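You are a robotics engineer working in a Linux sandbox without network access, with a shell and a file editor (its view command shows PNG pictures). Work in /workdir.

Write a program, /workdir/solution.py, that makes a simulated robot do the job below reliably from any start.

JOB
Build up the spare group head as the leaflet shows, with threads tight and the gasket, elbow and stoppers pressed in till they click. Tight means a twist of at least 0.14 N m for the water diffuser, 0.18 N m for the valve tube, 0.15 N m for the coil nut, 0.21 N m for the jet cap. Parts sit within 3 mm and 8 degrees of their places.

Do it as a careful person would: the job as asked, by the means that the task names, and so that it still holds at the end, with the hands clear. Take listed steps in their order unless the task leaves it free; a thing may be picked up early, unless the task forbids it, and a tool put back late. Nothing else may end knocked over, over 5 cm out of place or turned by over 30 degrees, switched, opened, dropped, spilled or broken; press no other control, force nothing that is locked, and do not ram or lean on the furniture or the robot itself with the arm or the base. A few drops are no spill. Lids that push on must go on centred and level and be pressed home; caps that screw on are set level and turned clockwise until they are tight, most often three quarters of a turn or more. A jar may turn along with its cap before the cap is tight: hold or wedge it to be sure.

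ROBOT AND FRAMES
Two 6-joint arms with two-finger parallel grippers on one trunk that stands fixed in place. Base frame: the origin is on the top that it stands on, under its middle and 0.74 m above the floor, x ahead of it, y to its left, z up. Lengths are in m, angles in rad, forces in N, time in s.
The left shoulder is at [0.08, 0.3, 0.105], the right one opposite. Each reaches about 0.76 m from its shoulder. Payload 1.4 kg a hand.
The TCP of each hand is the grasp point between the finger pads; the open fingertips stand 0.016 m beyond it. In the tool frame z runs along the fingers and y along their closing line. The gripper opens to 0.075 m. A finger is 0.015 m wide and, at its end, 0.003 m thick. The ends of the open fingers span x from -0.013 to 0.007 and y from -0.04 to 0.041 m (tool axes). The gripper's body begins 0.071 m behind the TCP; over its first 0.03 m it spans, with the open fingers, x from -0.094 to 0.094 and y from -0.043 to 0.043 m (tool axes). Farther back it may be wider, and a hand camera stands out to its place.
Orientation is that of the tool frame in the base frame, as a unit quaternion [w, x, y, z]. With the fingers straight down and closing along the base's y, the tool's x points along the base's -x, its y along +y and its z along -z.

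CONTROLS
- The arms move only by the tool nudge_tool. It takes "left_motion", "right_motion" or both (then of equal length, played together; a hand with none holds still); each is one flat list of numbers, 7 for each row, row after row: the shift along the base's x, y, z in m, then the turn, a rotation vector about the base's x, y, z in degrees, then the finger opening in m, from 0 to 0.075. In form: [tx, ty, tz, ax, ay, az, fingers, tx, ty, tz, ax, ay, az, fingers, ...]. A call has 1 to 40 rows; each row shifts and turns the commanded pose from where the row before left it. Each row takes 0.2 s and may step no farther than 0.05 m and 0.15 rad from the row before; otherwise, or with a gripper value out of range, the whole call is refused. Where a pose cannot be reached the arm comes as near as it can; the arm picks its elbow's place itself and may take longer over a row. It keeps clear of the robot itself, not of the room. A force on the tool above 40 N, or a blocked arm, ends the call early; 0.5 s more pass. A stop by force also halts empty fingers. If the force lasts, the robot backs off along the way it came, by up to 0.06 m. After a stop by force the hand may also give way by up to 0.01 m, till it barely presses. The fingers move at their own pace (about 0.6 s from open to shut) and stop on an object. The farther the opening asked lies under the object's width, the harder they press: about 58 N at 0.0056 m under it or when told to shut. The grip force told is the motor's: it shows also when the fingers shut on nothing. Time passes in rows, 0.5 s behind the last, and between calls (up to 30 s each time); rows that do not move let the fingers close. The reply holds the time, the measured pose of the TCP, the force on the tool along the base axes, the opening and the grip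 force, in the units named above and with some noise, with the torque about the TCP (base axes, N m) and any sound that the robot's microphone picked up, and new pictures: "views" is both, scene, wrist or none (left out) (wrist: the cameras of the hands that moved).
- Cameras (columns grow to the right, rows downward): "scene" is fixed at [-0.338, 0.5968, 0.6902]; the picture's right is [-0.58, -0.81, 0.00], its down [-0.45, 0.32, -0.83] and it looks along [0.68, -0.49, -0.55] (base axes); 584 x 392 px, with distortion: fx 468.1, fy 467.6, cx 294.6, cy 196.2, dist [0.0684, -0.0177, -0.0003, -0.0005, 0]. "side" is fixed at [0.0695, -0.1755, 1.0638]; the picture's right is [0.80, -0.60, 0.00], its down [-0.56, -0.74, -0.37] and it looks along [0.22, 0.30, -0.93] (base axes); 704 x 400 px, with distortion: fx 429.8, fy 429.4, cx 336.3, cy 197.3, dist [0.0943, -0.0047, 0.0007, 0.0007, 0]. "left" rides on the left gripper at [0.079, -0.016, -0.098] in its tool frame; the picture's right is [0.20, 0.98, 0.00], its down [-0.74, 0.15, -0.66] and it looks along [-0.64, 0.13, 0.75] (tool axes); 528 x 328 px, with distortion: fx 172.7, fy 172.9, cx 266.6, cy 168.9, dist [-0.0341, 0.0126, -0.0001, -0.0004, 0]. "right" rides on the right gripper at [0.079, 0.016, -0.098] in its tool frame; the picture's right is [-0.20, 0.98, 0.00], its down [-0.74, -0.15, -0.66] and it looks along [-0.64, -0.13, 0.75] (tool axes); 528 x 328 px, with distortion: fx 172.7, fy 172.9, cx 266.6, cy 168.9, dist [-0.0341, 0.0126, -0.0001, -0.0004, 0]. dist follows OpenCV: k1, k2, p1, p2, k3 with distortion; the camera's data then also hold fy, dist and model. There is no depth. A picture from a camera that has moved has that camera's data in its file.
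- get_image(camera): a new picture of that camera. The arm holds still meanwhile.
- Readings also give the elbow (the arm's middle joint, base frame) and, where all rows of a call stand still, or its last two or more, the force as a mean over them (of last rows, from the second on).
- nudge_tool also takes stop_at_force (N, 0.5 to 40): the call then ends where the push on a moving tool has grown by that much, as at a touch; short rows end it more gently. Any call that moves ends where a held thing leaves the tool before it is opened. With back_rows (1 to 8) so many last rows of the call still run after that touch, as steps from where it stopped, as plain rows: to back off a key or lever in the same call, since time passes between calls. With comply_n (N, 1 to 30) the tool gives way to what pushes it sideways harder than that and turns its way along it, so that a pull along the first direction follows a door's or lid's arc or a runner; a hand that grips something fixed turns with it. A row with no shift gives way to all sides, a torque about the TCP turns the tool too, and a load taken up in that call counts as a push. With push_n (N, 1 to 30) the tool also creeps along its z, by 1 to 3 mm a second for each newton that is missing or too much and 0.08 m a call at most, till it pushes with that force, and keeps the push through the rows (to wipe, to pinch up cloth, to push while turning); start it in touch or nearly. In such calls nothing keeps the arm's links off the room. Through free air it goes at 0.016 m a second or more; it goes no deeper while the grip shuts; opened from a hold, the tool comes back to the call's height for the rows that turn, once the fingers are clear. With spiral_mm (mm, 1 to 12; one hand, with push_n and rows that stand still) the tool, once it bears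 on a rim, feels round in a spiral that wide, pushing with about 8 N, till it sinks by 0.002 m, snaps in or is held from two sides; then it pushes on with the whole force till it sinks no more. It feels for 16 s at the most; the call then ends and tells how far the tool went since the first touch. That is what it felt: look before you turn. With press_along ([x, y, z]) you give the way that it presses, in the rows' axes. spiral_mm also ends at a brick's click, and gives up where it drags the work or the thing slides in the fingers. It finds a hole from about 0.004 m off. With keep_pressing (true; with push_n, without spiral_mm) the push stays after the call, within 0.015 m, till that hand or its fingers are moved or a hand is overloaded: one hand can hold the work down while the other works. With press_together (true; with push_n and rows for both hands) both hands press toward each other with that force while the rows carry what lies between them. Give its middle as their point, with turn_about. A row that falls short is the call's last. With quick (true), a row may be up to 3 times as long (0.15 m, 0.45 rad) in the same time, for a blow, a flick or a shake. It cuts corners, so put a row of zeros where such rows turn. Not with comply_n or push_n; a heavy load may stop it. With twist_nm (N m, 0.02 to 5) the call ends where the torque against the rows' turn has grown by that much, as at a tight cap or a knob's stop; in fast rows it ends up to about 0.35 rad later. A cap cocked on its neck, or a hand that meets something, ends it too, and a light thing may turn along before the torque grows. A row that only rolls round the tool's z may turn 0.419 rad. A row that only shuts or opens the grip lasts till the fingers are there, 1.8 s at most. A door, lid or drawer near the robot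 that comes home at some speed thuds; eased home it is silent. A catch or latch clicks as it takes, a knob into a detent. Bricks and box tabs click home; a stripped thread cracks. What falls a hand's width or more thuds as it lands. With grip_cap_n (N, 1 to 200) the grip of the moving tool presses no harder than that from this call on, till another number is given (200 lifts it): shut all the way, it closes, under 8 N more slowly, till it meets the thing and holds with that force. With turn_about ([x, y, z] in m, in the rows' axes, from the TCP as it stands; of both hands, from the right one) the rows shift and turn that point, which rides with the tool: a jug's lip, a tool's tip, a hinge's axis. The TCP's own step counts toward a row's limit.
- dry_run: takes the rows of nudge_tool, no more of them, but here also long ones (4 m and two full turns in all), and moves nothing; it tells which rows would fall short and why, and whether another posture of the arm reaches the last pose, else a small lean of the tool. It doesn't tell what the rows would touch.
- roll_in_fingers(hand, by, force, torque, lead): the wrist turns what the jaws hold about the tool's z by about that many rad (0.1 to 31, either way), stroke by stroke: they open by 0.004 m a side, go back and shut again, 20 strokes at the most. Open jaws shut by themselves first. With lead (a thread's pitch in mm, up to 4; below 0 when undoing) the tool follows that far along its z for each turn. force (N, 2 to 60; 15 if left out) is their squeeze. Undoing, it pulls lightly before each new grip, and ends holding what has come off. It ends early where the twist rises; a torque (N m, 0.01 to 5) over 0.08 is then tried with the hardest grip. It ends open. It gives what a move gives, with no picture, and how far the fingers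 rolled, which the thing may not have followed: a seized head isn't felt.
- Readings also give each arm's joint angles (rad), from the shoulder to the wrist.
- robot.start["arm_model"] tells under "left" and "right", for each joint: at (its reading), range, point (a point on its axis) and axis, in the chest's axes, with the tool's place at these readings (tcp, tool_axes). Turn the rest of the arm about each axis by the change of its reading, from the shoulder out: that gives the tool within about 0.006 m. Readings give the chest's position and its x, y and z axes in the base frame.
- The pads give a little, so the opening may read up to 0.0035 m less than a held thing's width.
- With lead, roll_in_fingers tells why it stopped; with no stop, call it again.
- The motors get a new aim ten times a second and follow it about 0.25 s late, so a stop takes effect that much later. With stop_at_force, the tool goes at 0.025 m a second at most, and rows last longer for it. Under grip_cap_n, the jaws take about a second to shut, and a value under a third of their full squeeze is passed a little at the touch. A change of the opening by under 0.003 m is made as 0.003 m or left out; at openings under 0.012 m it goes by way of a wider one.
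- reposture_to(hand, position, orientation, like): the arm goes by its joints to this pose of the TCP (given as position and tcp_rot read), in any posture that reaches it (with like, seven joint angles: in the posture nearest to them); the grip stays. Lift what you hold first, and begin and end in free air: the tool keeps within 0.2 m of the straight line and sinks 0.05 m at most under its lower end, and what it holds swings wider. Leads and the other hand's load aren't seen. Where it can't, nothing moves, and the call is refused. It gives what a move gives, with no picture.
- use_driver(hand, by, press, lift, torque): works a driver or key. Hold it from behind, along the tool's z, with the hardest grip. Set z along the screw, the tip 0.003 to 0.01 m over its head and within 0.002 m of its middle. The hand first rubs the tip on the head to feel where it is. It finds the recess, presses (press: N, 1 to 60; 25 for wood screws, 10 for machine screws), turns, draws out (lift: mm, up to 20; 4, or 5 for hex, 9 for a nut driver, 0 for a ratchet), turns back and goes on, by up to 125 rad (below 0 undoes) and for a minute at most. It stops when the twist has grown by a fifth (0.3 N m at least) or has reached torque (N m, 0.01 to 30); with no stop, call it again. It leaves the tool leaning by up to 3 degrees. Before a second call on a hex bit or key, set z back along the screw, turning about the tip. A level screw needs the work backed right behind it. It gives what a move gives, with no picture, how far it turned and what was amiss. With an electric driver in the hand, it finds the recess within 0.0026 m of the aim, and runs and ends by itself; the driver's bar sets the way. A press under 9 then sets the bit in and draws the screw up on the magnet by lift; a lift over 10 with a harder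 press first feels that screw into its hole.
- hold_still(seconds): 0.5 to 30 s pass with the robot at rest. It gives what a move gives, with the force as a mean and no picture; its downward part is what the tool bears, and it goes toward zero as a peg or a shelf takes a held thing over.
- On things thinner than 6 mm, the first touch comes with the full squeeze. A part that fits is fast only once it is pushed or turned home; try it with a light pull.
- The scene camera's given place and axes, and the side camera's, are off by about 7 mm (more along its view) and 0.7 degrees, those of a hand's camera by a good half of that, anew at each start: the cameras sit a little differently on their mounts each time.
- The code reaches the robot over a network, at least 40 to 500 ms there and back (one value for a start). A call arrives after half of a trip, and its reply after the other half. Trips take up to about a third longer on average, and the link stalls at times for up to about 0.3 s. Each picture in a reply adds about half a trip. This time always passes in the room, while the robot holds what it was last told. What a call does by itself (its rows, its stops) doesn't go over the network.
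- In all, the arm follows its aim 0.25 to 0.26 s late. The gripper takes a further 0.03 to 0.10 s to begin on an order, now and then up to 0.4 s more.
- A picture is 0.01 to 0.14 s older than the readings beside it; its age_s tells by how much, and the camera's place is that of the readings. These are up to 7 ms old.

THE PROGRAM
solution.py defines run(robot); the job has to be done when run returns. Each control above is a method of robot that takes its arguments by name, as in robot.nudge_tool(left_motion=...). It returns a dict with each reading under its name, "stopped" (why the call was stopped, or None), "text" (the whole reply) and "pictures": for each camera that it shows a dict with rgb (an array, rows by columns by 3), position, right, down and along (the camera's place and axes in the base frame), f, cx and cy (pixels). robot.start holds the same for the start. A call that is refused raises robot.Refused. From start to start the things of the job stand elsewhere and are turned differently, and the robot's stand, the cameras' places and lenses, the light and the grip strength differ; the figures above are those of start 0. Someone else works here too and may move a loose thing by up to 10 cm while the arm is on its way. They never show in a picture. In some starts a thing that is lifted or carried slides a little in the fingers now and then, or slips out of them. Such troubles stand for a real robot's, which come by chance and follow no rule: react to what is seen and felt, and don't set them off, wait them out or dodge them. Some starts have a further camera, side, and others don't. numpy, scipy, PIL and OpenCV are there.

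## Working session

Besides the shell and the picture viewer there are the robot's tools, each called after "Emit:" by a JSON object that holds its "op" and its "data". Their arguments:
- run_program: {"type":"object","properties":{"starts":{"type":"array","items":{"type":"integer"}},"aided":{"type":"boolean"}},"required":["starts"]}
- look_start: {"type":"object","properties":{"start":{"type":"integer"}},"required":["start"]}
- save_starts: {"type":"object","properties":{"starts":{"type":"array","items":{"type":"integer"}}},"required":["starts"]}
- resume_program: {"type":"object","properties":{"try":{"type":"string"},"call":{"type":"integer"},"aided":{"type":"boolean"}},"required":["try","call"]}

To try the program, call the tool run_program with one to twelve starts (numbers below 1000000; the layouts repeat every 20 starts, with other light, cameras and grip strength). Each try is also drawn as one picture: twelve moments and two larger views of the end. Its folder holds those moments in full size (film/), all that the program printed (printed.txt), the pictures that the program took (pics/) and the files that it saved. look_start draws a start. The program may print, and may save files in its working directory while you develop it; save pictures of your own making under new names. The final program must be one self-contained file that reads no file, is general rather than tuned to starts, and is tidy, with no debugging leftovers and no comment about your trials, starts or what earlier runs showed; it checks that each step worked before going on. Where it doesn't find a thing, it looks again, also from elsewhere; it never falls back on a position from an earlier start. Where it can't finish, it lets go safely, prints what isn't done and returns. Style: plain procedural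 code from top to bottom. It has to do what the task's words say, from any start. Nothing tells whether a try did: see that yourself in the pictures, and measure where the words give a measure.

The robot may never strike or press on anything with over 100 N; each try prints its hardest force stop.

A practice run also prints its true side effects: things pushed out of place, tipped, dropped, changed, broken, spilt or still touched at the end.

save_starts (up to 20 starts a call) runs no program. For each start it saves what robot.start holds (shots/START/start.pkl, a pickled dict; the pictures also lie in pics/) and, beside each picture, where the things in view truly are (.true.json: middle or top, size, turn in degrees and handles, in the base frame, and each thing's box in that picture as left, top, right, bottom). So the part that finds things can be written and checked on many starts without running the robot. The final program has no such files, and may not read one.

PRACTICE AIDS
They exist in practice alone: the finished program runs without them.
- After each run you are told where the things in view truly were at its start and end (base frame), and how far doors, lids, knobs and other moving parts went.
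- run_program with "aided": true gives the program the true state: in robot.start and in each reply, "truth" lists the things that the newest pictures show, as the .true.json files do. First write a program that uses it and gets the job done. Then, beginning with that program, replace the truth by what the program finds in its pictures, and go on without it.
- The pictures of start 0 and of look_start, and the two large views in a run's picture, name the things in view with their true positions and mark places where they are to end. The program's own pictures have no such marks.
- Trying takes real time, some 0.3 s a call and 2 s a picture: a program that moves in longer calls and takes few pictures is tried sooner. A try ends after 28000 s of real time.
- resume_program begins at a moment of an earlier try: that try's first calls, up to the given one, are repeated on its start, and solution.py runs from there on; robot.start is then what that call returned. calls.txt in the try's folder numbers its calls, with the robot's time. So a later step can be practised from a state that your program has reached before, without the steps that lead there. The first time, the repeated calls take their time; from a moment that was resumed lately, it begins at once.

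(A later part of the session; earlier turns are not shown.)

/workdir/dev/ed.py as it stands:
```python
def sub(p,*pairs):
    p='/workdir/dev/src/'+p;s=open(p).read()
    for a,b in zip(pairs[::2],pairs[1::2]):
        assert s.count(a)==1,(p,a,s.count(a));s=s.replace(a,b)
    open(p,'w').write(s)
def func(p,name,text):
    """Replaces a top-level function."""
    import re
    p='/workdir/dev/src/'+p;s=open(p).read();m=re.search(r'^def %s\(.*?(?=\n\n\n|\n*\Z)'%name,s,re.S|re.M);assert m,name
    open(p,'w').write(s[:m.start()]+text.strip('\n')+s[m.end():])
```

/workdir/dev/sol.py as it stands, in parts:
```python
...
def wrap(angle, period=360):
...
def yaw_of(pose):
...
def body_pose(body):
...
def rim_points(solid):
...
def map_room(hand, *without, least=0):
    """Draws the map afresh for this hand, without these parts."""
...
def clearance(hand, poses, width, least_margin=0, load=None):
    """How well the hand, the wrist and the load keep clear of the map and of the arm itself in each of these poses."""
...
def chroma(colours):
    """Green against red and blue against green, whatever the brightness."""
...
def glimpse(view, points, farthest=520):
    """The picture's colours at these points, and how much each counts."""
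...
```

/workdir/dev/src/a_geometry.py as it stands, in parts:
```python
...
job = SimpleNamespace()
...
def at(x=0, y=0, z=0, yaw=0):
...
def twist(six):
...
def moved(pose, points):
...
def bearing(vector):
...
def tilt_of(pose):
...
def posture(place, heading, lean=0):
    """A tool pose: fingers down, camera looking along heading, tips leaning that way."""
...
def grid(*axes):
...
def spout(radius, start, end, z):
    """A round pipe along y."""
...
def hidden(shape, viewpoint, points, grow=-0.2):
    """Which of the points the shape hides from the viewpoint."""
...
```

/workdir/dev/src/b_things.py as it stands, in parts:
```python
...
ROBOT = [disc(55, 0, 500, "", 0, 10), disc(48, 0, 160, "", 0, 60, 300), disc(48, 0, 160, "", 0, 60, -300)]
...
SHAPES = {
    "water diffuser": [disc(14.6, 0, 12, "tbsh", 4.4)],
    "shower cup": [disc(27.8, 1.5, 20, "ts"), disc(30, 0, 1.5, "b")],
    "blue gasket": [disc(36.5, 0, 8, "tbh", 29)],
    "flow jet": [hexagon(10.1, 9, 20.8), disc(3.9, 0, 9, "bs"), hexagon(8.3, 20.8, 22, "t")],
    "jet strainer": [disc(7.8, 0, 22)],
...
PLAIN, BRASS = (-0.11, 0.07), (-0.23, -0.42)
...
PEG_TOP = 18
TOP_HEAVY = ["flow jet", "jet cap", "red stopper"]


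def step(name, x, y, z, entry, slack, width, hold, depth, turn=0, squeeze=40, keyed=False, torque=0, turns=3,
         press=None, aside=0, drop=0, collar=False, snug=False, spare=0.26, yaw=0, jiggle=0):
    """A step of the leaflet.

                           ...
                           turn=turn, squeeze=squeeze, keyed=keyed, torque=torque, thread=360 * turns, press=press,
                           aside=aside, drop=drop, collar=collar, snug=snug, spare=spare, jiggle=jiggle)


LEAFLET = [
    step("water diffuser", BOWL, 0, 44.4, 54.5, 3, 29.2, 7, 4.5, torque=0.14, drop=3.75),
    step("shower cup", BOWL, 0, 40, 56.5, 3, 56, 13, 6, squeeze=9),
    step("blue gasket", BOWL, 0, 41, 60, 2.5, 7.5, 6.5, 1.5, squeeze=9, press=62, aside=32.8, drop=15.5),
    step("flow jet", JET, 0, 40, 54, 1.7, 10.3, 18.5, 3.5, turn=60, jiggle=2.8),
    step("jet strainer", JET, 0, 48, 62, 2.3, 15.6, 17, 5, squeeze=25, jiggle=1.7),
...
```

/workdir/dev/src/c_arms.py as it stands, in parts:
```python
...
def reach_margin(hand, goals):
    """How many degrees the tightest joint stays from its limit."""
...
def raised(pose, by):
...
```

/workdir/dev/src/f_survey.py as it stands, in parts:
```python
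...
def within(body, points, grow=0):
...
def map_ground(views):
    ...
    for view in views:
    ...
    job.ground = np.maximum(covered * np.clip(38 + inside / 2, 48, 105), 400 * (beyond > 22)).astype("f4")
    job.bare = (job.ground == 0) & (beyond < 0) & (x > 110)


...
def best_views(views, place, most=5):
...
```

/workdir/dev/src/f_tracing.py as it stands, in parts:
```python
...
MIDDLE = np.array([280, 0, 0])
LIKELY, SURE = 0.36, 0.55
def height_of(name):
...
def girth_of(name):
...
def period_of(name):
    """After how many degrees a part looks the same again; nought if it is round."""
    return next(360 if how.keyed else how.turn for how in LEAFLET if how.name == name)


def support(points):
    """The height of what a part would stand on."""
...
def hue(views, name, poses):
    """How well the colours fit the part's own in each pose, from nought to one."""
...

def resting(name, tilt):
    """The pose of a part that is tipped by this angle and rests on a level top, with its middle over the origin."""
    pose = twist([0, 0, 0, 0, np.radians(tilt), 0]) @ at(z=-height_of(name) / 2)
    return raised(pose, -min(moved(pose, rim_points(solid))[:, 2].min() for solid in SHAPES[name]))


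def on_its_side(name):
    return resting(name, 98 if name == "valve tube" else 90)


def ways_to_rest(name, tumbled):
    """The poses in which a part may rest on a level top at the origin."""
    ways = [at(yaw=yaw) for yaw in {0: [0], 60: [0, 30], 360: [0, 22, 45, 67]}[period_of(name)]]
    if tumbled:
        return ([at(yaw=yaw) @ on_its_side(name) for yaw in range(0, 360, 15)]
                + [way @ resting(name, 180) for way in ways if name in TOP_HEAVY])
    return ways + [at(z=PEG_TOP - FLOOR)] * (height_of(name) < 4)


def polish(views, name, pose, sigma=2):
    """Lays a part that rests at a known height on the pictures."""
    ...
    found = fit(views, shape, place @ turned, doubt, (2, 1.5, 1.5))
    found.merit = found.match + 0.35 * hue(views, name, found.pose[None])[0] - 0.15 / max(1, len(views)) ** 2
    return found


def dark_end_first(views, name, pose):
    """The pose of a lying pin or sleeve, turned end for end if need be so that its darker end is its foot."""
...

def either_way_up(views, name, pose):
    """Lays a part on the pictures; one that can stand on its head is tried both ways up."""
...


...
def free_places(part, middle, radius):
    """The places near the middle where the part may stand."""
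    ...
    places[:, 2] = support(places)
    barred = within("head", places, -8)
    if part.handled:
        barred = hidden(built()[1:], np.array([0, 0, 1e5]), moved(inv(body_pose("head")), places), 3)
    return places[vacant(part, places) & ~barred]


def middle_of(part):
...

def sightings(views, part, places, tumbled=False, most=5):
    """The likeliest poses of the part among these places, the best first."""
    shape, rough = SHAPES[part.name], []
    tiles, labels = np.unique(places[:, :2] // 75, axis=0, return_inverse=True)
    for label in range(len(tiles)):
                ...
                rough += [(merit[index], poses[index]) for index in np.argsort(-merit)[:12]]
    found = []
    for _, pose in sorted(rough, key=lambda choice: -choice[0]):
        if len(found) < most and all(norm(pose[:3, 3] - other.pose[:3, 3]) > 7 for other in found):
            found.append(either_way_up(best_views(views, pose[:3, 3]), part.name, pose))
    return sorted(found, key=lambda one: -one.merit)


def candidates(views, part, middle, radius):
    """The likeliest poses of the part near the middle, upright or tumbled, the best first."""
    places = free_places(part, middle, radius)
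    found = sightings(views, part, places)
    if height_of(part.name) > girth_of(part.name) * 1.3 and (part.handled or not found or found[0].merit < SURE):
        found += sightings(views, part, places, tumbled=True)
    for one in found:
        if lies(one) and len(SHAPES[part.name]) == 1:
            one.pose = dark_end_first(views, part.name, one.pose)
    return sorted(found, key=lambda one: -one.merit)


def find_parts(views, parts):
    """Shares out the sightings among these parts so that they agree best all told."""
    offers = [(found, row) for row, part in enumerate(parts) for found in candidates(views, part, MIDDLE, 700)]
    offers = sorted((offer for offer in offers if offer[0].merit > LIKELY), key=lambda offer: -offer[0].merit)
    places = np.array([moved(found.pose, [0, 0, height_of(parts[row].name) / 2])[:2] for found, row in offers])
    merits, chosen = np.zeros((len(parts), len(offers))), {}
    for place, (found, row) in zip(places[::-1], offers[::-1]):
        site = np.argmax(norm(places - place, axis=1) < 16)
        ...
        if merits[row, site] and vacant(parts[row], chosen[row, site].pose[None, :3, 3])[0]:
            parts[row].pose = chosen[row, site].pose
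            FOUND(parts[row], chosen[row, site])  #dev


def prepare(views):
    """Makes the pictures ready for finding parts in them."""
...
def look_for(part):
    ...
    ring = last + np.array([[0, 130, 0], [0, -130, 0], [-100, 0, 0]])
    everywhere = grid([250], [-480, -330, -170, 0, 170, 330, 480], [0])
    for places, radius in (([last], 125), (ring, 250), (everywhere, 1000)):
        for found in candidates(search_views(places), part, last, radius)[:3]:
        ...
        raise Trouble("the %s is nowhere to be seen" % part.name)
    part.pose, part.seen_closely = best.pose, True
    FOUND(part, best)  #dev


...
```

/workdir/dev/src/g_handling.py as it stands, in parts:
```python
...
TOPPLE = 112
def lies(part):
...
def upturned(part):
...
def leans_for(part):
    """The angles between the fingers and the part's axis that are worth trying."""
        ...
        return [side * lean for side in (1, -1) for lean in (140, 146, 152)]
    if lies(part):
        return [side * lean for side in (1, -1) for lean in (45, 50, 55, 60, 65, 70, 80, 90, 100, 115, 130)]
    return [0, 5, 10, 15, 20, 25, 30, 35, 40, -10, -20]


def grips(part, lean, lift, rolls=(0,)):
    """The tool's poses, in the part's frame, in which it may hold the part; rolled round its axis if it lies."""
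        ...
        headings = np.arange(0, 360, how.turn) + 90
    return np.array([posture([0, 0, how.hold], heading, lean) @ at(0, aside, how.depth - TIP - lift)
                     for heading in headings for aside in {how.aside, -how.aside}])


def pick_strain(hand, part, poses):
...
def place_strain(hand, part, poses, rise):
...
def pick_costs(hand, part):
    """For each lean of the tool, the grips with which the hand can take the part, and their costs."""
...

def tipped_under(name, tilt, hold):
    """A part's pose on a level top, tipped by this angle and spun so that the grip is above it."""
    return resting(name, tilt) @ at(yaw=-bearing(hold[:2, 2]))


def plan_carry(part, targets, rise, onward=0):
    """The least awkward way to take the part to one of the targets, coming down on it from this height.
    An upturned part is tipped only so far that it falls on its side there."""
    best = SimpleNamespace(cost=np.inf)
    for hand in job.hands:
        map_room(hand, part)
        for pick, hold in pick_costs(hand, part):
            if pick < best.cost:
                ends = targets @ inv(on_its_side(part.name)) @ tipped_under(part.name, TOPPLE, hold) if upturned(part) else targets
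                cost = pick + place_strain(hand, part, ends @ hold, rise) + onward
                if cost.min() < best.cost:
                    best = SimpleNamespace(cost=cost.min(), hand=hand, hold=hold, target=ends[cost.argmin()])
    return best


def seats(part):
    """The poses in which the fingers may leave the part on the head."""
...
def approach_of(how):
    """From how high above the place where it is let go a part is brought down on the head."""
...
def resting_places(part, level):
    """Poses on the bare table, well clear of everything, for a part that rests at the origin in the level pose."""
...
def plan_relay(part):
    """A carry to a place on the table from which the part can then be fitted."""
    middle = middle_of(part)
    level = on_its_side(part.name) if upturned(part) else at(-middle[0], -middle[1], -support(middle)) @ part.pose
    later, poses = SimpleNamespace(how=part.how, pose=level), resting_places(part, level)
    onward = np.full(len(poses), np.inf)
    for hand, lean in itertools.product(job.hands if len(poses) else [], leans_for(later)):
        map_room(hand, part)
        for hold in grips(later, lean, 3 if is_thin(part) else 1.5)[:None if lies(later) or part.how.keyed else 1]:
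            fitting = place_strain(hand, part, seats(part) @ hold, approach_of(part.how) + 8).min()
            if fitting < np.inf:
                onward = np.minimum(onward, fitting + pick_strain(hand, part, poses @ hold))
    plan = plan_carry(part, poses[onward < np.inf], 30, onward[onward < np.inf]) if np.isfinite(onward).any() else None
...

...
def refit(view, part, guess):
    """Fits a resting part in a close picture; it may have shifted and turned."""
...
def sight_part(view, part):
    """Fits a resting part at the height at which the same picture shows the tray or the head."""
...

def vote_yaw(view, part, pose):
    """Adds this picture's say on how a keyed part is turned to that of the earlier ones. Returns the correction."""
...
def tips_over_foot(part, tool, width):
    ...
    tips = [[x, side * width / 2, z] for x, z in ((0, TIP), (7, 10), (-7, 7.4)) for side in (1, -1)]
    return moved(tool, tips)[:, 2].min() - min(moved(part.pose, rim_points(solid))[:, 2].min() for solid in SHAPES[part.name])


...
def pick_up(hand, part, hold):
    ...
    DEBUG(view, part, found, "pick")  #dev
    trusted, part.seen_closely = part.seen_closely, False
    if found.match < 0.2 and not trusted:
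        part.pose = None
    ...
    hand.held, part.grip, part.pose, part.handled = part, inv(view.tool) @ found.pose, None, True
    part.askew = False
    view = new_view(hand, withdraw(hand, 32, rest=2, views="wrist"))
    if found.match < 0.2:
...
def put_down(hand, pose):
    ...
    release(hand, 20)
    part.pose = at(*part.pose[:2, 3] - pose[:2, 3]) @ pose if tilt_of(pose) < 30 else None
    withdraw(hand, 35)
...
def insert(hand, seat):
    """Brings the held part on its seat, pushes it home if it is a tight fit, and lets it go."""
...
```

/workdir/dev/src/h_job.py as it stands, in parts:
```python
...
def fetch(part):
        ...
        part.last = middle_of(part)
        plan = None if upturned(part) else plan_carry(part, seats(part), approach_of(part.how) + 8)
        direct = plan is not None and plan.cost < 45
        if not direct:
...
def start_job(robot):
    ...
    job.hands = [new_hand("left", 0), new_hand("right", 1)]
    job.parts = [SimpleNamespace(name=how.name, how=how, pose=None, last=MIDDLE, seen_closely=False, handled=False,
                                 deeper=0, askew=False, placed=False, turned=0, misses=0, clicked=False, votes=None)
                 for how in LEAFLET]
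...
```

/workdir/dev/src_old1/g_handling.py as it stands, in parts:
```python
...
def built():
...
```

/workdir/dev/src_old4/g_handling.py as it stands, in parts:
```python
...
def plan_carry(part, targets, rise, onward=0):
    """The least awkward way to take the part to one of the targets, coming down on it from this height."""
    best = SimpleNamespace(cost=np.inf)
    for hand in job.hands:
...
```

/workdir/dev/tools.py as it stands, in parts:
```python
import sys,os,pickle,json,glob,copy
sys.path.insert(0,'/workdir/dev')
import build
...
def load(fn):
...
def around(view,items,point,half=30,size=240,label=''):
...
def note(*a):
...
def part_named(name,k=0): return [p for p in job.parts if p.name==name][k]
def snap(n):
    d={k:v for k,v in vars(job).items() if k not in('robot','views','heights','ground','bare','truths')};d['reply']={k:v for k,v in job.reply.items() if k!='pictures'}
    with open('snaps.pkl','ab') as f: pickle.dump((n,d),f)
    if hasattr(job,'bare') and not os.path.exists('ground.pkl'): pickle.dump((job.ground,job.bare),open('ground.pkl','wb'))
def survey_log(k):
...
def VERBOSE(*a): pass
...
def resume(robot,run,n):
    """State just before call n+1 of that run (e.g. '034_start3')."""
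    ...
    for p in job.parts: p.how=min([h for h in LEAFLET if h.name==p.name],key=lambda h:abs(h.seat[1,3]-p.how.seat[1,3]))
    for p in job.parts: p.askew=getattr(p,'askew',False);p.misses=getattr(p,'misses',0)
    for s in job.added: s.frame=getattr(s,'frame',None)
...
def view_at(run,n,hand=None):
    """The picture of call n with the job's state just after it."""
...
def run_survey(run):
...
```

```bash
cd /workdir; cat > /tmp/e.py <<'E'
import sys; sys.path.insert(0,'/workdir/dev')
from ed import *
sub('f_tracing.py','''def resting(name, tilt):
    """The pose of a part that is tipped by this angle and rests on a level top, with its middle over the origin."""
    pose = twist([0, 0, 0, 0, np.radians(tilt), 0]) @ at(z=-height_of(name) / 2)
    return raised(pose, -min(moved(pose, rim_points(solid))[:, 2].min() for solid in SHAPES[name]))


def on_its_side(name):
    return resting(name, 98 if name == "valve tube" else 90)
''','''def lowest_of(name, pose):
    return min(moved(pose, rim_points(solid))[:, 2].min() for solid in SHAPES[name])


def resting(name, tilt, spin=0):
    """The pose of a part that is spun, tipped and rests on a level top, with its middle over the origin."""
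    pose = twist([0, 0, 0, 0, np.radians(tilt), 0]) @ at(z=-height_of(name) / 2, yaw=spin)
    return raised(pose, -lowest_of(name, pose))


def on_its_side(name, spin=0):
    return resting(name, 98 if name == "valve tube" else 90, spin)
''',
'''        return ([at(yaw=yaw) @ on_its_side(name) for yaw in range(0, 360, 15)]
''','''        return ([at(yaw=yaw) @ on_its_side(name, spin) for yaw in range(0, 360, 15) for spin in SPINS.get(name, [0])]
''',
'''    found.merit = found.match + 0.35 * hue(views, name, found.pose[None])[0] - 0.15 / max(1, len(views)) ** 2
''','''    found.merit = found.match + 0.35 * hue(views, name, found.pose[None])[0] - 0.15 / max(1, len(views)) ** 2
    found.views = views
''',
'''    barred = within("head", places, -8)
    if part.handled:
        barred = hidden(built()[1:], np.array([0, 0, 1e5]), moved(inv(body_pose("head")), places), 3)
''','''    barred, above = within("head", places, -8) | (places[:, 0] < 110), np.array([0, 0, 1e5])
    if part.handled:
        barred = hidden(built()[1:], above, moved(inv(body_pose("head")), places), 3) | hidden(ROBOT, above, places + [0, 0, 5], 3)
''',
'''def sightings(views, part, places, tumbled=False, most=5):
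    """The likeliest poses of the part among these places, the best first."""
    shape, rough = SHAPES[part.name], []
''','''def sightings(views, part, places, tumbled=False):
    """The likeliest poses of the part among these places, the best first."""
    shape, rough = SHAPES[part.name], []
''',
'''    found = []
    for _, pose in sorted(rough, key=lambda choice: -choice[0]):
        if len(found) < most and all(norm(pose[:3, 3] - other.pose[:3, 3]) > 7 for other in found):
            found.append(either_way_up(best_views(views, pose[:3, 3]), part.name, pose))
''','''    found, tried, scale = [], [], [8, 8, 8, 1] if tumbled and part.how.keyed else [0, 0, 8, 1]
    for _, pose in sorted(rough, key=lambda choice: -choice[0]):
        if len(found) < 5 + 4 * tumbled and all(norm((pose - other) * scale) > 7 for other in tried):
            found.append(either_way_up(best_views(views, pose[:3, 3]), part.name, pose))
            tried += [pose, found[-1].pose]
''',
'''            parts[row].pose = chosen[row, site].pose
''','''            parts[row].pose, parts[row].views = chosen[row, site].pose, chosen[row, site].views
''',
'''    part.pose, part.seen_closely = best.pose, True
''','''    part.pose, part.views, part.seen_closely = best.pose, best.views, True
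''',
'''    everywhere = grid([250], [-480, -330, -170, 0, 170, 330, 480], [0])
''','''    everywhere = np.vstack([grid([250], [-480, -330, -170, 0, 170, 330, 480], [0]), grid([130], [130, -130], [0])])
''')
sub('f_survey.py','(beyond < 0) & (x > 110)','(beyond < 0) & (x > 40)')
sub('b_things.py','''TOP_HEAVY = ["flow jet", "jet cap", "red stopper"]
''','''TOP_HEAVY = ["flow jet", "jet cap", "red stopper"]
# How a part that is not round may be spun about its axis when it lies on its side.
SPINS = {"solenoid coil": [0, 180, -90], "drain elbow": [-13, 193]}
''')
sub('h_job.py','clicked=False, votes=None)','clicked=False, votes=None,\n                                 views=[])')
sub('g_handling.py','''    return moved(tool, tips)[:, 2].min() - min(moved(part.pose, rim_points(solid))[:, 2].min() for solid in SHAPES[part.name])
''','''    return moved(tool, tips)[:, 2].min() - lowest_of(part.name, part.pose)
''',
'''    if lies(part):
        headings = bearing(part.pose[2, :2]) + np.add.outer([0, 180], rolls).ravel()
''','''    if lies(part) and how.keyed:
        headings = 90 * round(bearing(part.pose[2, :2]) / 90) + np.array([0, 180])
    elif lies(part):
        headings = bearing(part.pose[2, :2]) + np.add.outer([0, 180], rolls).ravel()
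''',
'''    """A carry to a place on the table from which the part can then be fitted."""
    middle = middle_of(part)
    level = on_its_side(part.name) if upturned(part) else at(-middle[0], -middle[1], -support(middle)) @ part.pose
''','''    """A carry to a place on the table from which the part can then be fitted."""
    level = at(*-middle_of(part)[:2], -lowest_of(part.name, part.pose)) @ part.pose
    if upturned(part):
        level = on_its_side(part.name)
    elif part.how.keyed:
        level = at()
''',
'''def vote_yaw(view, part, pose):''','''def rests_otherwise(view, part, found):
    """Weighs this close picture with the earlier ones. If the part then turns out to rest otherwise, notes that."""
    if found.match > 0.35 or not part.views:
        return False
    views = part.views + prepare([copy.copy(view)])
    for other in candidates(views, part, middle_of(part), 18)[:1]:
        turned = norm(other.pose[:3, 2] - part.pose[:3, 2]) > 0.8
        note("  otherwise", turned, round(tilt_of(other.pose)), round(other.merit, 2), round(polish(views[-1:], part.name, other.pose).match, 2))  #dev
        if turned and polish(views[-1:], part.name, other.pose).match > found.match + 0.1:
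            part.pose, part.views = other.pose, views
            return True
    return False


def vote_yaw(view, part, pose):''',
'''    trusted, part.seen_closely = part.seen_closely, False
''','''    if rests_otherwise(view, part, found):
        return False
    trusted, part.seen_closely = part.seen_closely, False
''',
'''    part.askew = False
    view''','''    part.askew, part.views = False, []
    view''')
s=open('/workdir/dev/tools.py').read()
s=s.replace('''    with open('snaps.pkl','ab') as f: pickle.dump((n,d),f)
''','''    keep=[(p,p.views) for p in job.parts]
    for p,_ in keep: p.views=[]
    with open('snaps.pkl','ab') as f: pickle.dump((n,d),f)
    for p,v in keep: p.views=v
''').replace("p.misses=getattr(p,'misses',0)","p.misses=getattr(p,'misses',0);p.views=[]")
open('/workdir/dev/tools.py','w').write(s)
E
python /tmp/e.py; head -22 dev/src/a_geometry.py; grep -n "def hidden" -A28 dev/src/a_geometry.py; grep -n "def posture" -A8 dev/src/a_geometry.py; grep -n "def spout" -A8 dev/src/a_geometry.py
```

```text
"""Builds up the spare group head with two arms.

Lengths are in mm and angles in degrees, except in twists (mm, rad) and in the
calls to the robot. Poses are 4 x 4 matrices.
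"""
import functools
import itertools
from types import SimpleNamespace

import cv2
import numpy as np
from numpy.linalg import inv, norm
from scipy.optimize import linear_sum_assignment
from scipy.sparse.csgraph import dijkstra
from scipy.spatial.transform import Rotation

job = SimpleNamespace()


class Trouble(Exception):
    """A step did not work."""

169:def hidden(shape, viewpoint, points, grow=-0.2):
170-    """Which of the points the shape hides from the viewpoint."""
171-    result = np.zeros(len(points), bool)
172-    for solid in shape:
173-        eye = into_solid(solid, viewpoint)
174-        rays = into_solid(solid, points) - eye + 1e-9
175-        low, high = (solid.low - grow - eye[2]) / rays[:, 2], (solid.high + grow - eye[2]) / rays[:, 2]
176-        enter, leave = np.maximum(np.minimum(low, high), 0), np.maximum(low, high)
177-        if solid.corners is None:
178-            first, last = round_span(eye[:2] - solid.middle, rays[:, :2], solid.radius + grow)
179-        else:
180-            sides = solid.corners - np.roll(solid.corners, 1, 0)
181-            normals = np.c_[sides[:, 1], -sides[:, 0]] / norm(sides, axis=1)[:, None]
182-            speed = rays[:, :2] @ normals.T + 1e-12
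183-            meet = (((solid.corners - eye[:2]) * normals).sum(1) + grow) / speed
184-            first, last = np.where(speed < 0, meet, -np.inf).max(1), np.where(speed > 0, meet, np.inf).min(1)
185-        enter, leave = np.maximum(enter, first), np.minimum(leave, last)
186-        if solid.hole:
187-            first, last = round_span(eye[:2] - solid.middle, rays[:, :2], solid.hole - grow)
188-            enter = np.where((first <= enter) & (enter < last), last, enter)
189-        result |= (enter < leave) & (enter < 1)
190-    return result
191-
192-
74:def posture(place, heading, lean=0):
75-    """A tool pose: fingers down, camera looking along heading, tips leaning that way."""
76-    return at(*place, heading) @ twist([0, 0, 0, 0, np.radians(180 - lean), 0])
77-
78-
79-def spread(*sigmas):
80-    """The covariance of a twist, from standard deviations in mm and degrees."""
81-    return np.diag(np.r_[sigmas[:3], np.radians(sigmas[3:])] ** 2)
82-
97:def spout(radius, start, end, z):
98-    """A round pipe along y."""
99-    solid = disc(radius, start, end, "ts")
100-    solid.frame = at(z=z) @ twist([0, 0, 0, -np.pi / 2, 0, 0])
101-    return solid
102-
103-
104-def into_solid(solid, points):
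105-    return points if solid.frame is None else moved(inv(solid.frame), points)
```

```bash
cd /workdir; cat > /tmp/e.py <<'E'
import sys; sys.path.insert(0,'/workdir/dev')
from ed import *
sub('a_geometry.py','import functools\n','import copy\nimport functools\n')
sub('b_things.py','''                           aside=aside, drop=drop, collar=collar, snug=snug, spare=spare, jiggle=jiggle)
''','''                           aside=aside, drop=drop, collar=collar, snug=snug, spare=spare, jiggle=jiggle, middle=0)
''','''SPINS = {"solenoid coil": [0, 180, -90], "drain elbow": [-13, 193]}
''','''SPINS = {"solenoid coil": [0, 180, -90], "drain elbow": [-13, 193]}
# The elbow can then only be taken from its back to the end of its spout.
LYING_GRIPS = {"drain elbow": {"width": 30.5, "middle": 6.75, "depth": 5}}
''')
sub('g_handling.py','posture([0, 0, how.hold], heading, lean) @ at(0, aside,','posture([0, how.middle, how.hold], heading, lean) @ at(0, aside,',
'''    later, poses = SimpleNamespace(how=part.how, pose=level), resting_places(part, level)
''','''    later, poses = SimpleNamespace(how=part.step, pose=level), resting_places(part, level)
''',
'''            fitting = place_strain(hand, part, seats(part) @ hold,''','''            fitting = place_strain(hand, later, seats(part) @ hold,''',
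'''fitting + pick_strain(hand, part, poses @ hold))''','''fitting + pick_strain(hand, later, poses @ hold))''')
sub('h_job.py','''        plan = None if upturned(part) else plan_carry(part, seats(part), approach_of(part.how) + 8)
''','''        part.how = SimpleNamespace(**{**vars(part.step), **LYING_GRIPS.get(lies(part) and part.name, {})})
        awkward = upturned(part) or lies(part) and part.how.keyed
        plan = None if awkward else plan_carry(part, seats(part), approach_of(part.how) + 8)
''','name=how.name, how=how, pose=None','name=how.name, step=how, how=how, pose=None')
s=open('/workdir/dev/tools.py').read()
s=s.replace("p.misses=getattr(p,'misses',0);p.views=[]","p.misses=getattr(p,'misses',0);p.views=[];p.step=p.how")
open('/workdir/dev/tools.py','w').write(s)
E
python /tmp/e.py; cat > /tmp/t.py <<'E'
import sys; sys.path.insert(0,'/workdir/dev')
from tools import *
import tools,time
def views_of(R,a,b):
    log=load('/workdir/runs/'+R+'/log.pkl');vs=[view_at(R,n) for n,nm,kw,r in log if a<n<=b and r['pictures']]
    resume(None,R,b);return prepare(vs)
vs=views_of('056_start83',773,777);p=job.parts[0];t=time.time()
for c in candidates(vs,p,p.last,125)[:4]: print(c.pose[:3,3].round(),round(tilt_of(c.pose)),round(c.match,2),round(c.merit,2),c.count)
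print(time.time()-t)
c=polish(vs,p.name,at(150,-147,0)@resting(p.name,180));v=view_at('056_start83',780);P=job.parts[0].pose;resume(None,'056_start83',780);p=job.parts[0];p.views=vs
f=sight_part(v,p);print(f.match,rests_otherwise(v,p,f),p.pose.round(1))
vs=views_of('056_start80',665,670);p=job.parts[0];t=time.time()
cs=candidates(vs,p,p.last,125)
for c in cs[:6]: print(c.pose[:3,3].round(),c.pose[:3,2].round(1),c.pose[2,:2].round(1),round(c.match,2),round(c.merit,2),c.count)
print(time.time()-t)
strip([[around(v,[(SHAPES[p.name],c.pose)],moved(c.pose,[0,0,18]),45) for v in vs] for c in cs[:2]],'/tmp/z.png',300)
p.pose=cs[0].pose;t=time.time()
pl=plan_relay(p);print(pl.cost,pl.hand.name,180-tilt_of(pl.hold),pl.target.round(1),time.time()-t)
E
python /tmp/t.py 2>&1 | grep -v obs
```

```text
[ 163. -151.    8.] 90 0.39 0.63 177.0
[ 151. -147.   20.] 180 0.37 0.63 195.0
[ 151. -147.   20.] 180 0.37 0.63 195.0
[ 138. -140.    8.] 90 0.27 0.54 181.0
12.858734369277954
  otherwise False 180 0.59 0.16
0.1544478661800332 False [[  -1.    -0.     0.   151. ]
 [   0.     1.     0.  -144.8]
 [  -0.     0.    -1.    21.6]
 [   0.     0.     0.     1. ]]
[345. 273.  22.] [ 0.3  1.  -0. ] [-1.  0.] 0.48 0.71 449.0
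[333. 295.  22.] [ 1.  -0.3 -0. ] [1. 0.] 0.44 0.67 459.0
[333. 295.  22.] [ 1.  -0.3 -0. ] [-1. -0.] 0.44 0.67 480.0
[345. 273.  23.] [ 0.3  1.  -0. ] [ 1. -0.] 0.42 0.66 515.0
[354. 307.  22.] [-0.2 -1.   0. ] [-1. -0.] 0.44 0.64 556.0
[354. 307.  22.] [-0.3 -1.   0. ] [1. 0.] 0.44 0.64 484.0
42.02220344543457
Traceback (most recent call last):
  File "/tmp/t.py", line 18, in <module>
    pl=plan_relay(p);print(pl.cost,pl.hand.name,180-tilt_of(pl.hold),pl.target.round(1),time.time()-t)
  File "/workdir/dev/src/g_handling.py", line 126, in plan_relay
    raise Trouble("neither arm can bring the %s to the head" % part.name)
tools.Trouble: neither arm can bring the solenoid coil to the head
```

View /tmp/z.png

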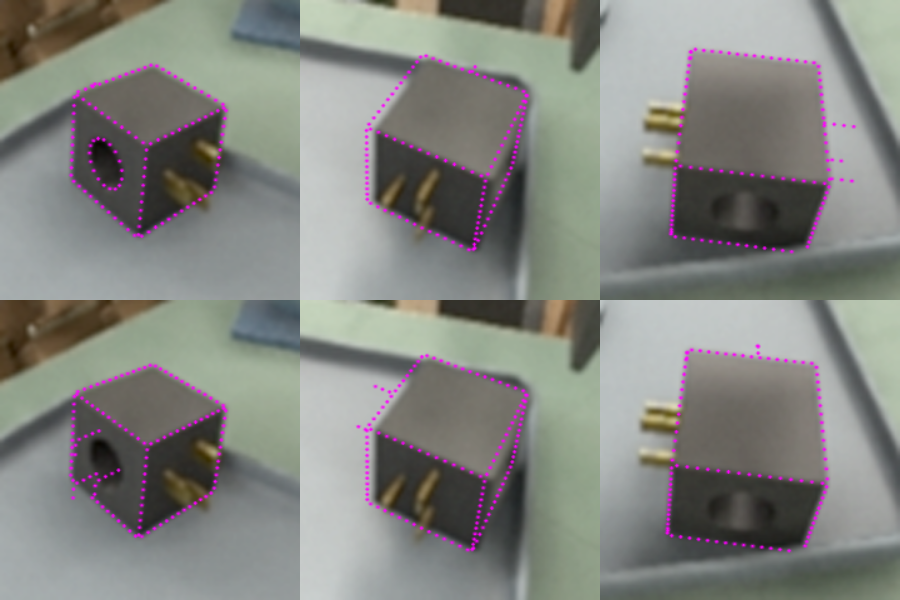

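```bash
cd /workdir; cat > /tmp/e.py <<'E'
import sys; sys.path.insert(0,'/workdir/dev')
from ed import *
sub('a_geometry.py','import copy\n','')
sub('b_things.py','''# How a part that is not round may be spun about its axis when it lies on its side.
SPINS = {"solenoid coil": [0, 180, -90], "drain elbow": [-13, 193]}
# The elbow can then only be taken from its back to the end of its spout.
''','''TERMINALS = np.vstack([grid([x], [-21, -24, -27], [z]) for x, z in ((0, 9.5), (8, 20), (-8, 20))])
# An elbow that lies on its side rolls until its spout rests, and can only be taken from its back to the spout's end.
SPINS = {"drain elbow": [-13, 193]}
''')
sub('f_tracing.py','''    """After how many degrees a part looks the same again; nought if it is round."""
    return next(360 if how.keyed else how.turn for how in LEAFLET if how.name == name)
''','''    """After how many degrees a part looks much the same again; nought if it is round."""
    return next(360 if name == "drain elbow" else how.turn for how in LEAFLET if how.name == name)
''',
'''{0: [0], 60: [0, 30], 360: [0, 22, 45, 67]}[period_of(name)]]''','''{0: [0], 60: [0, 30]}.get(period_of(name), [0, 22, 45, 67])]''',
'''    found.views = views
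''','',
'''def either_way_up(views, name, pose):''','''def brass_at_terminals(view, pose):
    """How much brass the picture shows where a coil in this pose has its terminals."""
    colours, weight = glimpse(view, moved(pose, TERMINALS)[:, None] + np.vstack([np.eye(3), -np.eye(3)]))
    brass = (weight > 0) * np.exp(-(norm(chroma(colours) - view.hand.tint - BRASS, axis=-1) / 0.2) ** 2 / 2)
    return (brass.max(1) * ~hidden(SHAPES["solenoid coil"][:1], (inv(pose) @ view.camera)[:3, 3], TERMINALS)).mean()


def by_terminals(views, part, pose):
    """Lays the coil on the pictures. It is nearly a cube, so its terminals have to tell which way round it is."""
    sides = [(0, 0), (180, 0), (90, 0), (90, 180), (90, -90)][:5 if part.handled else 1]
    ways = [pose @ at(yaw=yaw) @ resting(part.name, *side) for side in sides for yaw in (0, 90, 180, 270)]
    brass = [sum(brass_at_terminals(view, way) for view in views) * (1.1 if way[2, 2] > 0.7 else 1) for way in ways]
    VERBOSE("  brass", np.round(brass, 2))  #dev
    return polish(views, part.name, ways[np.argmax(brass)])


def either_way_up(views, name, pose):''')
func('f_tracing.py','candidates','''
def candidates(views, part, middle, radius):
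    """The likeliest poses of the part near the middle, upright or tumbled, the best first.
    Each comes with its rivals: other ways to rest in the same place that fit nearly as well."""
    places = free_places(part, middle, radius)
    found = sightings(views, part, places)
    if part.name == "solenoid coil":
        found = [by_terminals(best_views(views, one.pose[:3, 3]), part, one.pose) for one in found]
    elif height_of(part.name) > girth_of(part.name) * 1.3 and (part.handled or not found or found[0].merit < SURE):
        found += sightings(views, part, places, tumbled=True)
    for one in found:
        if lies(one) and len(SHAPES[part.name]) == 1:
            one.pose = dark_end_first(views, part.name, one.pose)
        one.name = part.name
    for one in found:
        one.rivals = [other.pose for other in found if norm(middle_of(other) - middle_of(one)) < 12
                      and norm((other.pose - one.pose)[:3, 2]) > 0.8 and other.merit > one.merit - 0.12]
    return sorted(found, key=lambda one: -one.merit)
''')
sub('f_tracing.py','parts[row].pose, parts[row].views = chosen[row, site].pose, chosen[row, site].views','parts[row].pose, parts[row].rivals = chosen[row, site].pose, chosen[row, site].rivals',
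'part.pose, part.views, part.seen_closely = best.pose, best.views, True','part.pose, part.rivals, part.seen_closely = best.pose, best.rivals, True')
sub('h_job.py','views=[])','rivals=[])')
func('g_handling.py','rests_otherwise','''
def rests_otherwise(view, part, found):
    """Whether this close picture is clearly for one of the rivals of the part's pose, which then replaces it."""
    best = max((refit(view, part, pose) for pose in part.rivals), key=lambda one: one.match, default=found)
    note("  rivals", len(part.rivals), round(best.match, 2)) if part.rivals else None  #dev
    part.rivals = []
    if best.match > max(found.match + 0.15, 0.3):
        part.pose = best.pose
    return part.pose is best.pose
''')
sub('g_handling.py','''    part.askew, part.views = False, []
''','''    part.askew = False
''')
s=open('/workdir/dev/tools.py').read()
s=s.replace('''    keep=[(p,p.views) for p in job.parts]
    for p,_ in keep: p.views=[]
''','').replace('''    for p,v in keep: p.views=v
''','').replace("p.views=[];p.step","p.rivals=getattr(p,'rivals',[]);p.step")
open('/workdir/dev/tools.py','w').write(s)
E
python /tmp/e.py; cat > /tmp/t.py <<'E'
import sys; sys.path.insert(0,'/workdir/dev')
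from tools import *
import tools,time
tools.VERBOSE=print
def views_of(R,a,b):
    log=load('/workdir/runs/'+R+'/log.pkl');vs=[view_at(R,n) for n,nm,kw,r in log if a<n<=b and r['pictures']]
    resume(None,R,b);return prepare(vs)
vs=views_of('056_start83',773,777);p=job.parts[0];t=time.time()
cs=candidates(vs,p,p.last,125)
c=[c for c in cs if tilt_of(c.pose)>170][0];v=view_at('056_start83',780);resume(None,'056_start83',780);p=job.parts[0];p.pose=c.pose;p.rivals=c.rivals
f=sight_part(v,p);print(f.match,rests_otherwise(v,p,f),p.pose.round(1)[:3,2:].T)
vs=views_of('056_start80',665,670);p=job.parts[0];t=time.time()
cs=candidates(vs,p,p.last,125)
for c in cs[:2]: print(c.pose[:3,3].round(),c.pose[:3,2].round(1),c.pose[2,:2].round(1),round(c.match,2),round(c.merit,2),c.count)
print(time.time()-t)
strip([[around(v,[(SHAPES[p.name],c.pose)],moved(c.pose,[0,0,18]),45) for v in vs] for c in cs[:1]],'/tmp/z.png',260)
p.pose=cs[0].pose;t=time.time()
for h in job.hands:
    map_room(h,p)
    print(h.name,[(round(c,1),round(180-tilt_of(g)),round(180-tilt_of(p.pose@g))) for c,g in pick_costs(h,p)])
    for lean in leans_for(p):
        G=p.pose@grips(p,lean,0);print(lean,reach_margin(h,G).round(),clearance(h,G,44).round(),np.round([180-tilt_of(g) for g in G]))
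    break
E
python /tmp/t.py 2>&1 | grep -v obs
```

```text
  rivals 2 0.48
0.15801968240368064 True [[  -0.9    0.3    0. ]
 [ 159.8 -150.     8.1]]
  brass [0.02 0.05 1.93 0.08 0.02 0.16 1.79 0.07 0.02 0.09 2.11 0.07 1.25 0.07 0.02 0.11 0.15 0.15 0.15 0.15]
  brass [0.12 0.02 0.04 1.04 0.11 0.02 0.06 1.04 0.1  0.02 0.04 1.28 0.04 0.66 0.11 0.02 0.13 0.14 0.13 0.13]
  brass [0.11 0.   0.13 0.08 0.14 0.   0.16 0.09 0.14 0.   0.19 0.08 0.15 0.08 0.17 0.   0.2  0.08 0.18 0.23]
  brass [0.25 0.17 0.14 0.17 0.2  0.17 0.13 0.13 0.21 0.26 0.13 0.13 0.12 0.15 0.15 0.12 0.28 0.24 0.15 0.18]
  brass [0.19 0.18 0.08 0.31 0.18 0.18 0.08 0.35 0.2  0.19 0.09 0.27 0.08 0.32 0.14 0.18 0.44 0.41 0.22 0.31]
[354. 307.  23.] [-0.2 -1.  -0. ] [-1.  0.] 0.44 0.64 556.0
[352. 308.  23.] [-0.2 -1.  -0. ] [-1. -0.] 0.32 0.52 598.0
4.253087759017944
left [(np.float64(3.8), 80, 10), (np.float64(5.6), 90, 0), (np.float64(6.4), 70, 20), (np.float64(6.5), 90, 0), (np.float64(7.5), 80, 10), (np.float64(8.0), 65, 25), (np.float64(8.5), 100, 10), (np.float64(9.9), 60, 30), (np.float64(10.6), 70, 20), (np.float64(10.7), 60, 30), (np.float64(12.0), 55, 35), (np.float64(12.5), 65, 25), (np.float64(13.2), 55, 35), (np.float64(13.8), 115, 25)]
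45 [-70.  31.] [-197.  -22.] [135.  45.]
50 [-72.  33.] [-214.   -9.] [140.  40.]
55 [-74.  34.] [-229.    3.] [145.  35.]
60 [-76.  35.] [-243.    3.] [150.  30.]
65 [-78.  35.] [-244.    4.] [155.  25.]
70 [-79.  35.] [-254.    4.] [160.  20.]
80 [-81.  35.] [-239.    5.] [170.  10.]
90 [-82.  30.] [-249.    4.] [180.   0.]
100 [-82.  23.] [-253.    4.] [170.  10.]
115 [-80.  13.] [-255.    1.] [155.  25.]
130 [-74.   1.] [-235. -255.] [140.  40.]
-45 [ 14. -76.] [ -22. -219.] [ 45. 135.]
-50 [ 18. -78.] [  -7. -239.] [ 40. 140.]
-55 [ 22. -80.] [   2. -244.] [ 35. 145.]
-60 [  26. -102.] [   3. -248.] [ 30. 150.]
-65 [  29. -101.] [   3. -243.] [ 25. 155.]
-70 [  32. -100.] [   2. -246.] [ 20. 160.]
-80 [ 34. -99.] [   2. -253.] [ 10. 170.]
-90 [ 33. -85.] [   3. -249.] [  0. 180.]
-100 [ 31. -84.] [-230. -236.] [ 10. 170.]
-115 [ 25. -81.] [-296. -211.] [ 25. 155.]
-130 [ 18. -75.] [-321. -188.] [ 40. 140.]
```

View /tmp/z.png

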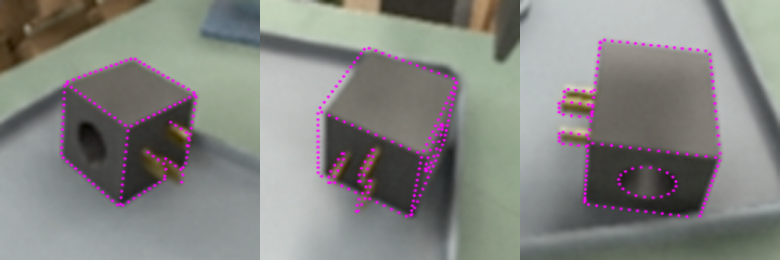

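```bash
cd /workdir; cat > /tmp/e.py <<'E'
import sys; sys.path.insert(0,'/workdir/dev')
from ed import *
func('f_tracing.py','by_terminals','''
def by_terminals(views, part, pose):
    """Lays the coil on the pictures. It is nearly a cube, so its terminals have to tell which way round it is."""
    def brass(way):
        return sum(brass_at_terminals(view, way) for view in views) / max(1, len(views))

    sides = [(0, 0), (180, 0), (90, 0), (90, 180), (90, -90)] if part.handled else [(0, 0)]
    ways = [pose @ at(yaw=yaw) @ resting(part.name, *side) for side in sides for yaw in (0, 90, 180, 270)]
    fits = [polish(views, part.name, way) for way in sorted(ways, key=brass)[-4 if part.handled else -1:]]
    VERBOSE("  brass", np.round([brass(way) for way in ways[:4]], 2), [(round(tilt_of(one.pose)), round(one.match, 2), round(brass(one.pose), 2)) for one in fits])  #dev
    return max(fits, key=lambda one: one.match + brass(one.pose) / 2 + 0.02 * one.pose[2, 2])
''')
func('g_handling.py','tipped_under','''
def tipped_under(name, tilt, hold):
    """A part's pose on a level top, tipped by this angle and spun so that the grip is above it."""
    return resting(name, tilt, -bearing(hold[:2, 2]))


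def needs_righting(part):
    return upturned(part) or lies(part) and part.how.keyed


def let_go_in(part, hold):
    """The pose to let the part go in, relative to the one it comes to rest in. An upturned part is tipped only so far
    that it falls on its side, and a keyed one that lies is raised only so far that it falls on its foot."""
    if upturned(part):
        return inv(on_its_side(part.name)) @ tipped_under(part.name, TOPPLE, hold)
    return at(yaw=bearing(hold[:2, 2])) @ tipped_under(part.name, 20, hold) if needs_righting(part) else at()
''')
sub('g_handling.py','''    """The least awkward way to take the part to one of the targets, coming down on it from this height.
    An upturned part is tipped only so far that it falls on its side there."""
''','''    """The least awkward way to take the part to one of the targets, coming down on it from this height."""
''','''                ends = targets @ inv(on_its_side(part.name)) @ tipped_under(part.name, TOPPLE, hold) if upturned(part) else targets
''','''                ends = targets @ let_go_in(part, hold)
''','''        return [side * lean for side in (1, -1) for lean in (45, 50, 55, 60, 65, 70, 80, 90, 100, 115, 130)]
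''','''        return [side * lean for side in (1, -1) for lean in (45, 50, 55, 60, 65, 70, 80, 90, 100, 115, 130)
                if lean < 70 or not part.how.keyed]
''','if tilt_of(pose) < 30 else None','if tilt_of(pose) < 10 else None')
sub('h_job.py','''        awkward = upturned(part) or lies(part) and part.how.keyed
        plan = None if awkward else''','''        plan = None if needs_righting(part) else''')
E
python /tmp/e.py; cat > /tmp/t.py <<'E'
import sys; sys.path.insert(0,'/workdir/dev')
from tools import *
import tools,time
tools.VERBOSE=print
def views_of(R,a,b):
    log=load('/workdir/runs/'+R+'/log.pkl');vs=[view_at(R,n) for n,nm,kw,r in log if a<n<=b and r['pictures']]
    resume(None,R,b);return prepare(vs)
tools.VERBOSE=lambda *a:(L.append(a))
for a,b in((665,670),(670,676),(676,682)):
    L=[];vs=views_of('056_start80',a,b);p=job.parts[0];cs=candidates(vs,p,p.last,125);print(*L[0]);c=cs[0];print(c.pose[:3,3].round(),c.pose[:3,2].round(1),c.pose[2,:2].round(1),round(c.merit,2))
p.pose=cs[0].pose;t=time.time()
pl=plan_relay(p);print(pl.cost,pl.hand.name,180-tilt_of(pl.hold),pl.target.round(1),time.time()-t)
for R in ['056_start%d'%k for k in(72,73,74,75,78,80,82,83)]+['053_start%d'%k for k in (61,65,66,67,68,69,70,71)]:
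    L=[];vs,T=run_survey(R);p=part_named('solenoid coil');old=p.pose;p.pose=None
    c=candidates(vs,p,MIDDLE,700)[0];t=[x for x in T if x['name']=='solenoid coil'][0]
    print(R,round(wrap(yaw_of(c.pose)-t['yaw'])),round(wrap(yaw_of(old)-t['yaw'])),(c.pose-old)[:3,3].round(1),round(c.merit,2),L[0][1])
E
python /tmp/t.py 2>&1 | grep -v obs | sed 's/np.float64//g'
```

```text
  brass [0.   0.02 0.59 0.02] [(90, (0.42), (0.44)), (1, (0.27), (0.61)), (179, (0.34), (0.6)), (90, (0.44), (0.74))]
[354. 307.  23.] [-0.2 -1.  -0. ] [-1.  0.] 0.64
  brass [0.01 0.01 0.32 0.03] [(0, (0.21), (0.36)), (90, (0.35), (0.66)), (90, (0.44), (0.27)), (180, (0.29), (0.45))]
[356. 305.  22.] [-0.3 -1.  -0. ] [-1.  0.] 0.54
  brass [0.01 0.01 0.38 0.02] [(0, (0.23), (0.42)), (90, (0.43), (0.34)), (90, (0.36), (0.68)), (180, (0.29), (0.5))]
[346. 270.  23.] [ 0.2  1.  -0. ] [1. 0.] 0.61
33.02340691269296 left 59.999999999999986 [[ -0.7   0.6   0.3 220.3]
 [ -0.6  -0.8   0.2 196. ]
 [  0.3  -0.    0.9   5.8]
 [  0.    0.    0.    1. ]] 4.472532272338867
056_start72 0 0 [-0.2  0.2  0.3] 0.73 [0.02 0.   0.   0.57]
056_start73 1 1 [ 0.1 -0.   0. ] 0.78 [0.01 0.01 0.01 0.77]
056_start74 2 1 [ 0.1  0.3 -0.2] 0.76 [0.01 0.   0.01 0.48]
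056_start75 -1 -1 [ 0.  0. -0.] 0.78 [0.02 0.   0.01 0.6 ]
056_start78 -1 -1 [-0.1  0.  -0.1] 0.78 [0.01 0.   0.01 0.6 ]
056_start80 0 0 [ 0.1 -0.   0.1] 0.79 [0.02 0.   0.01 0.61]
056_start82 -1 -1 [ 0.1 -0.1 -0. ] 0.68 [0.02 0.   0.01 0.76]
056_start83 0 0 [ 0.   0.3 -0.2] 0.79 [0.02 0.01 0.01 0.48]
053_start61 0 0 [ 0.2 -0.1 -0.1] 0.76 [0.02 0.01 0.02 0.94]
053_start65 0 0 [ 0.1 -0.1 -0.2] 0.77 [0.01 0.01 0.01 0.89]
053_start66 1 1 [ 0.1 -0.1 -0. ] 0.72 [0.01 0.01 0.01 0.89]
053_start67 0 0 [0.1 0.  0.1] 0.64 [0.02 0.   0.01 0.59]
053_start68 0 0 [-0. -0. -0.] 0.81 [0.02 0.01 0.01 0.44]
053_start69 -1 -1 [-0.1 -0.   0. ] 0.78 [0.01 0.   0.01 0.48]
053_start70 1 2 [ 0. -0. -0.] 0.75 [0.02 0.   0.01 0.73]
053_start71 0 0 [-0.   0.1  0.1] 0.77 [0.01 0.   0.01 0.77]
```

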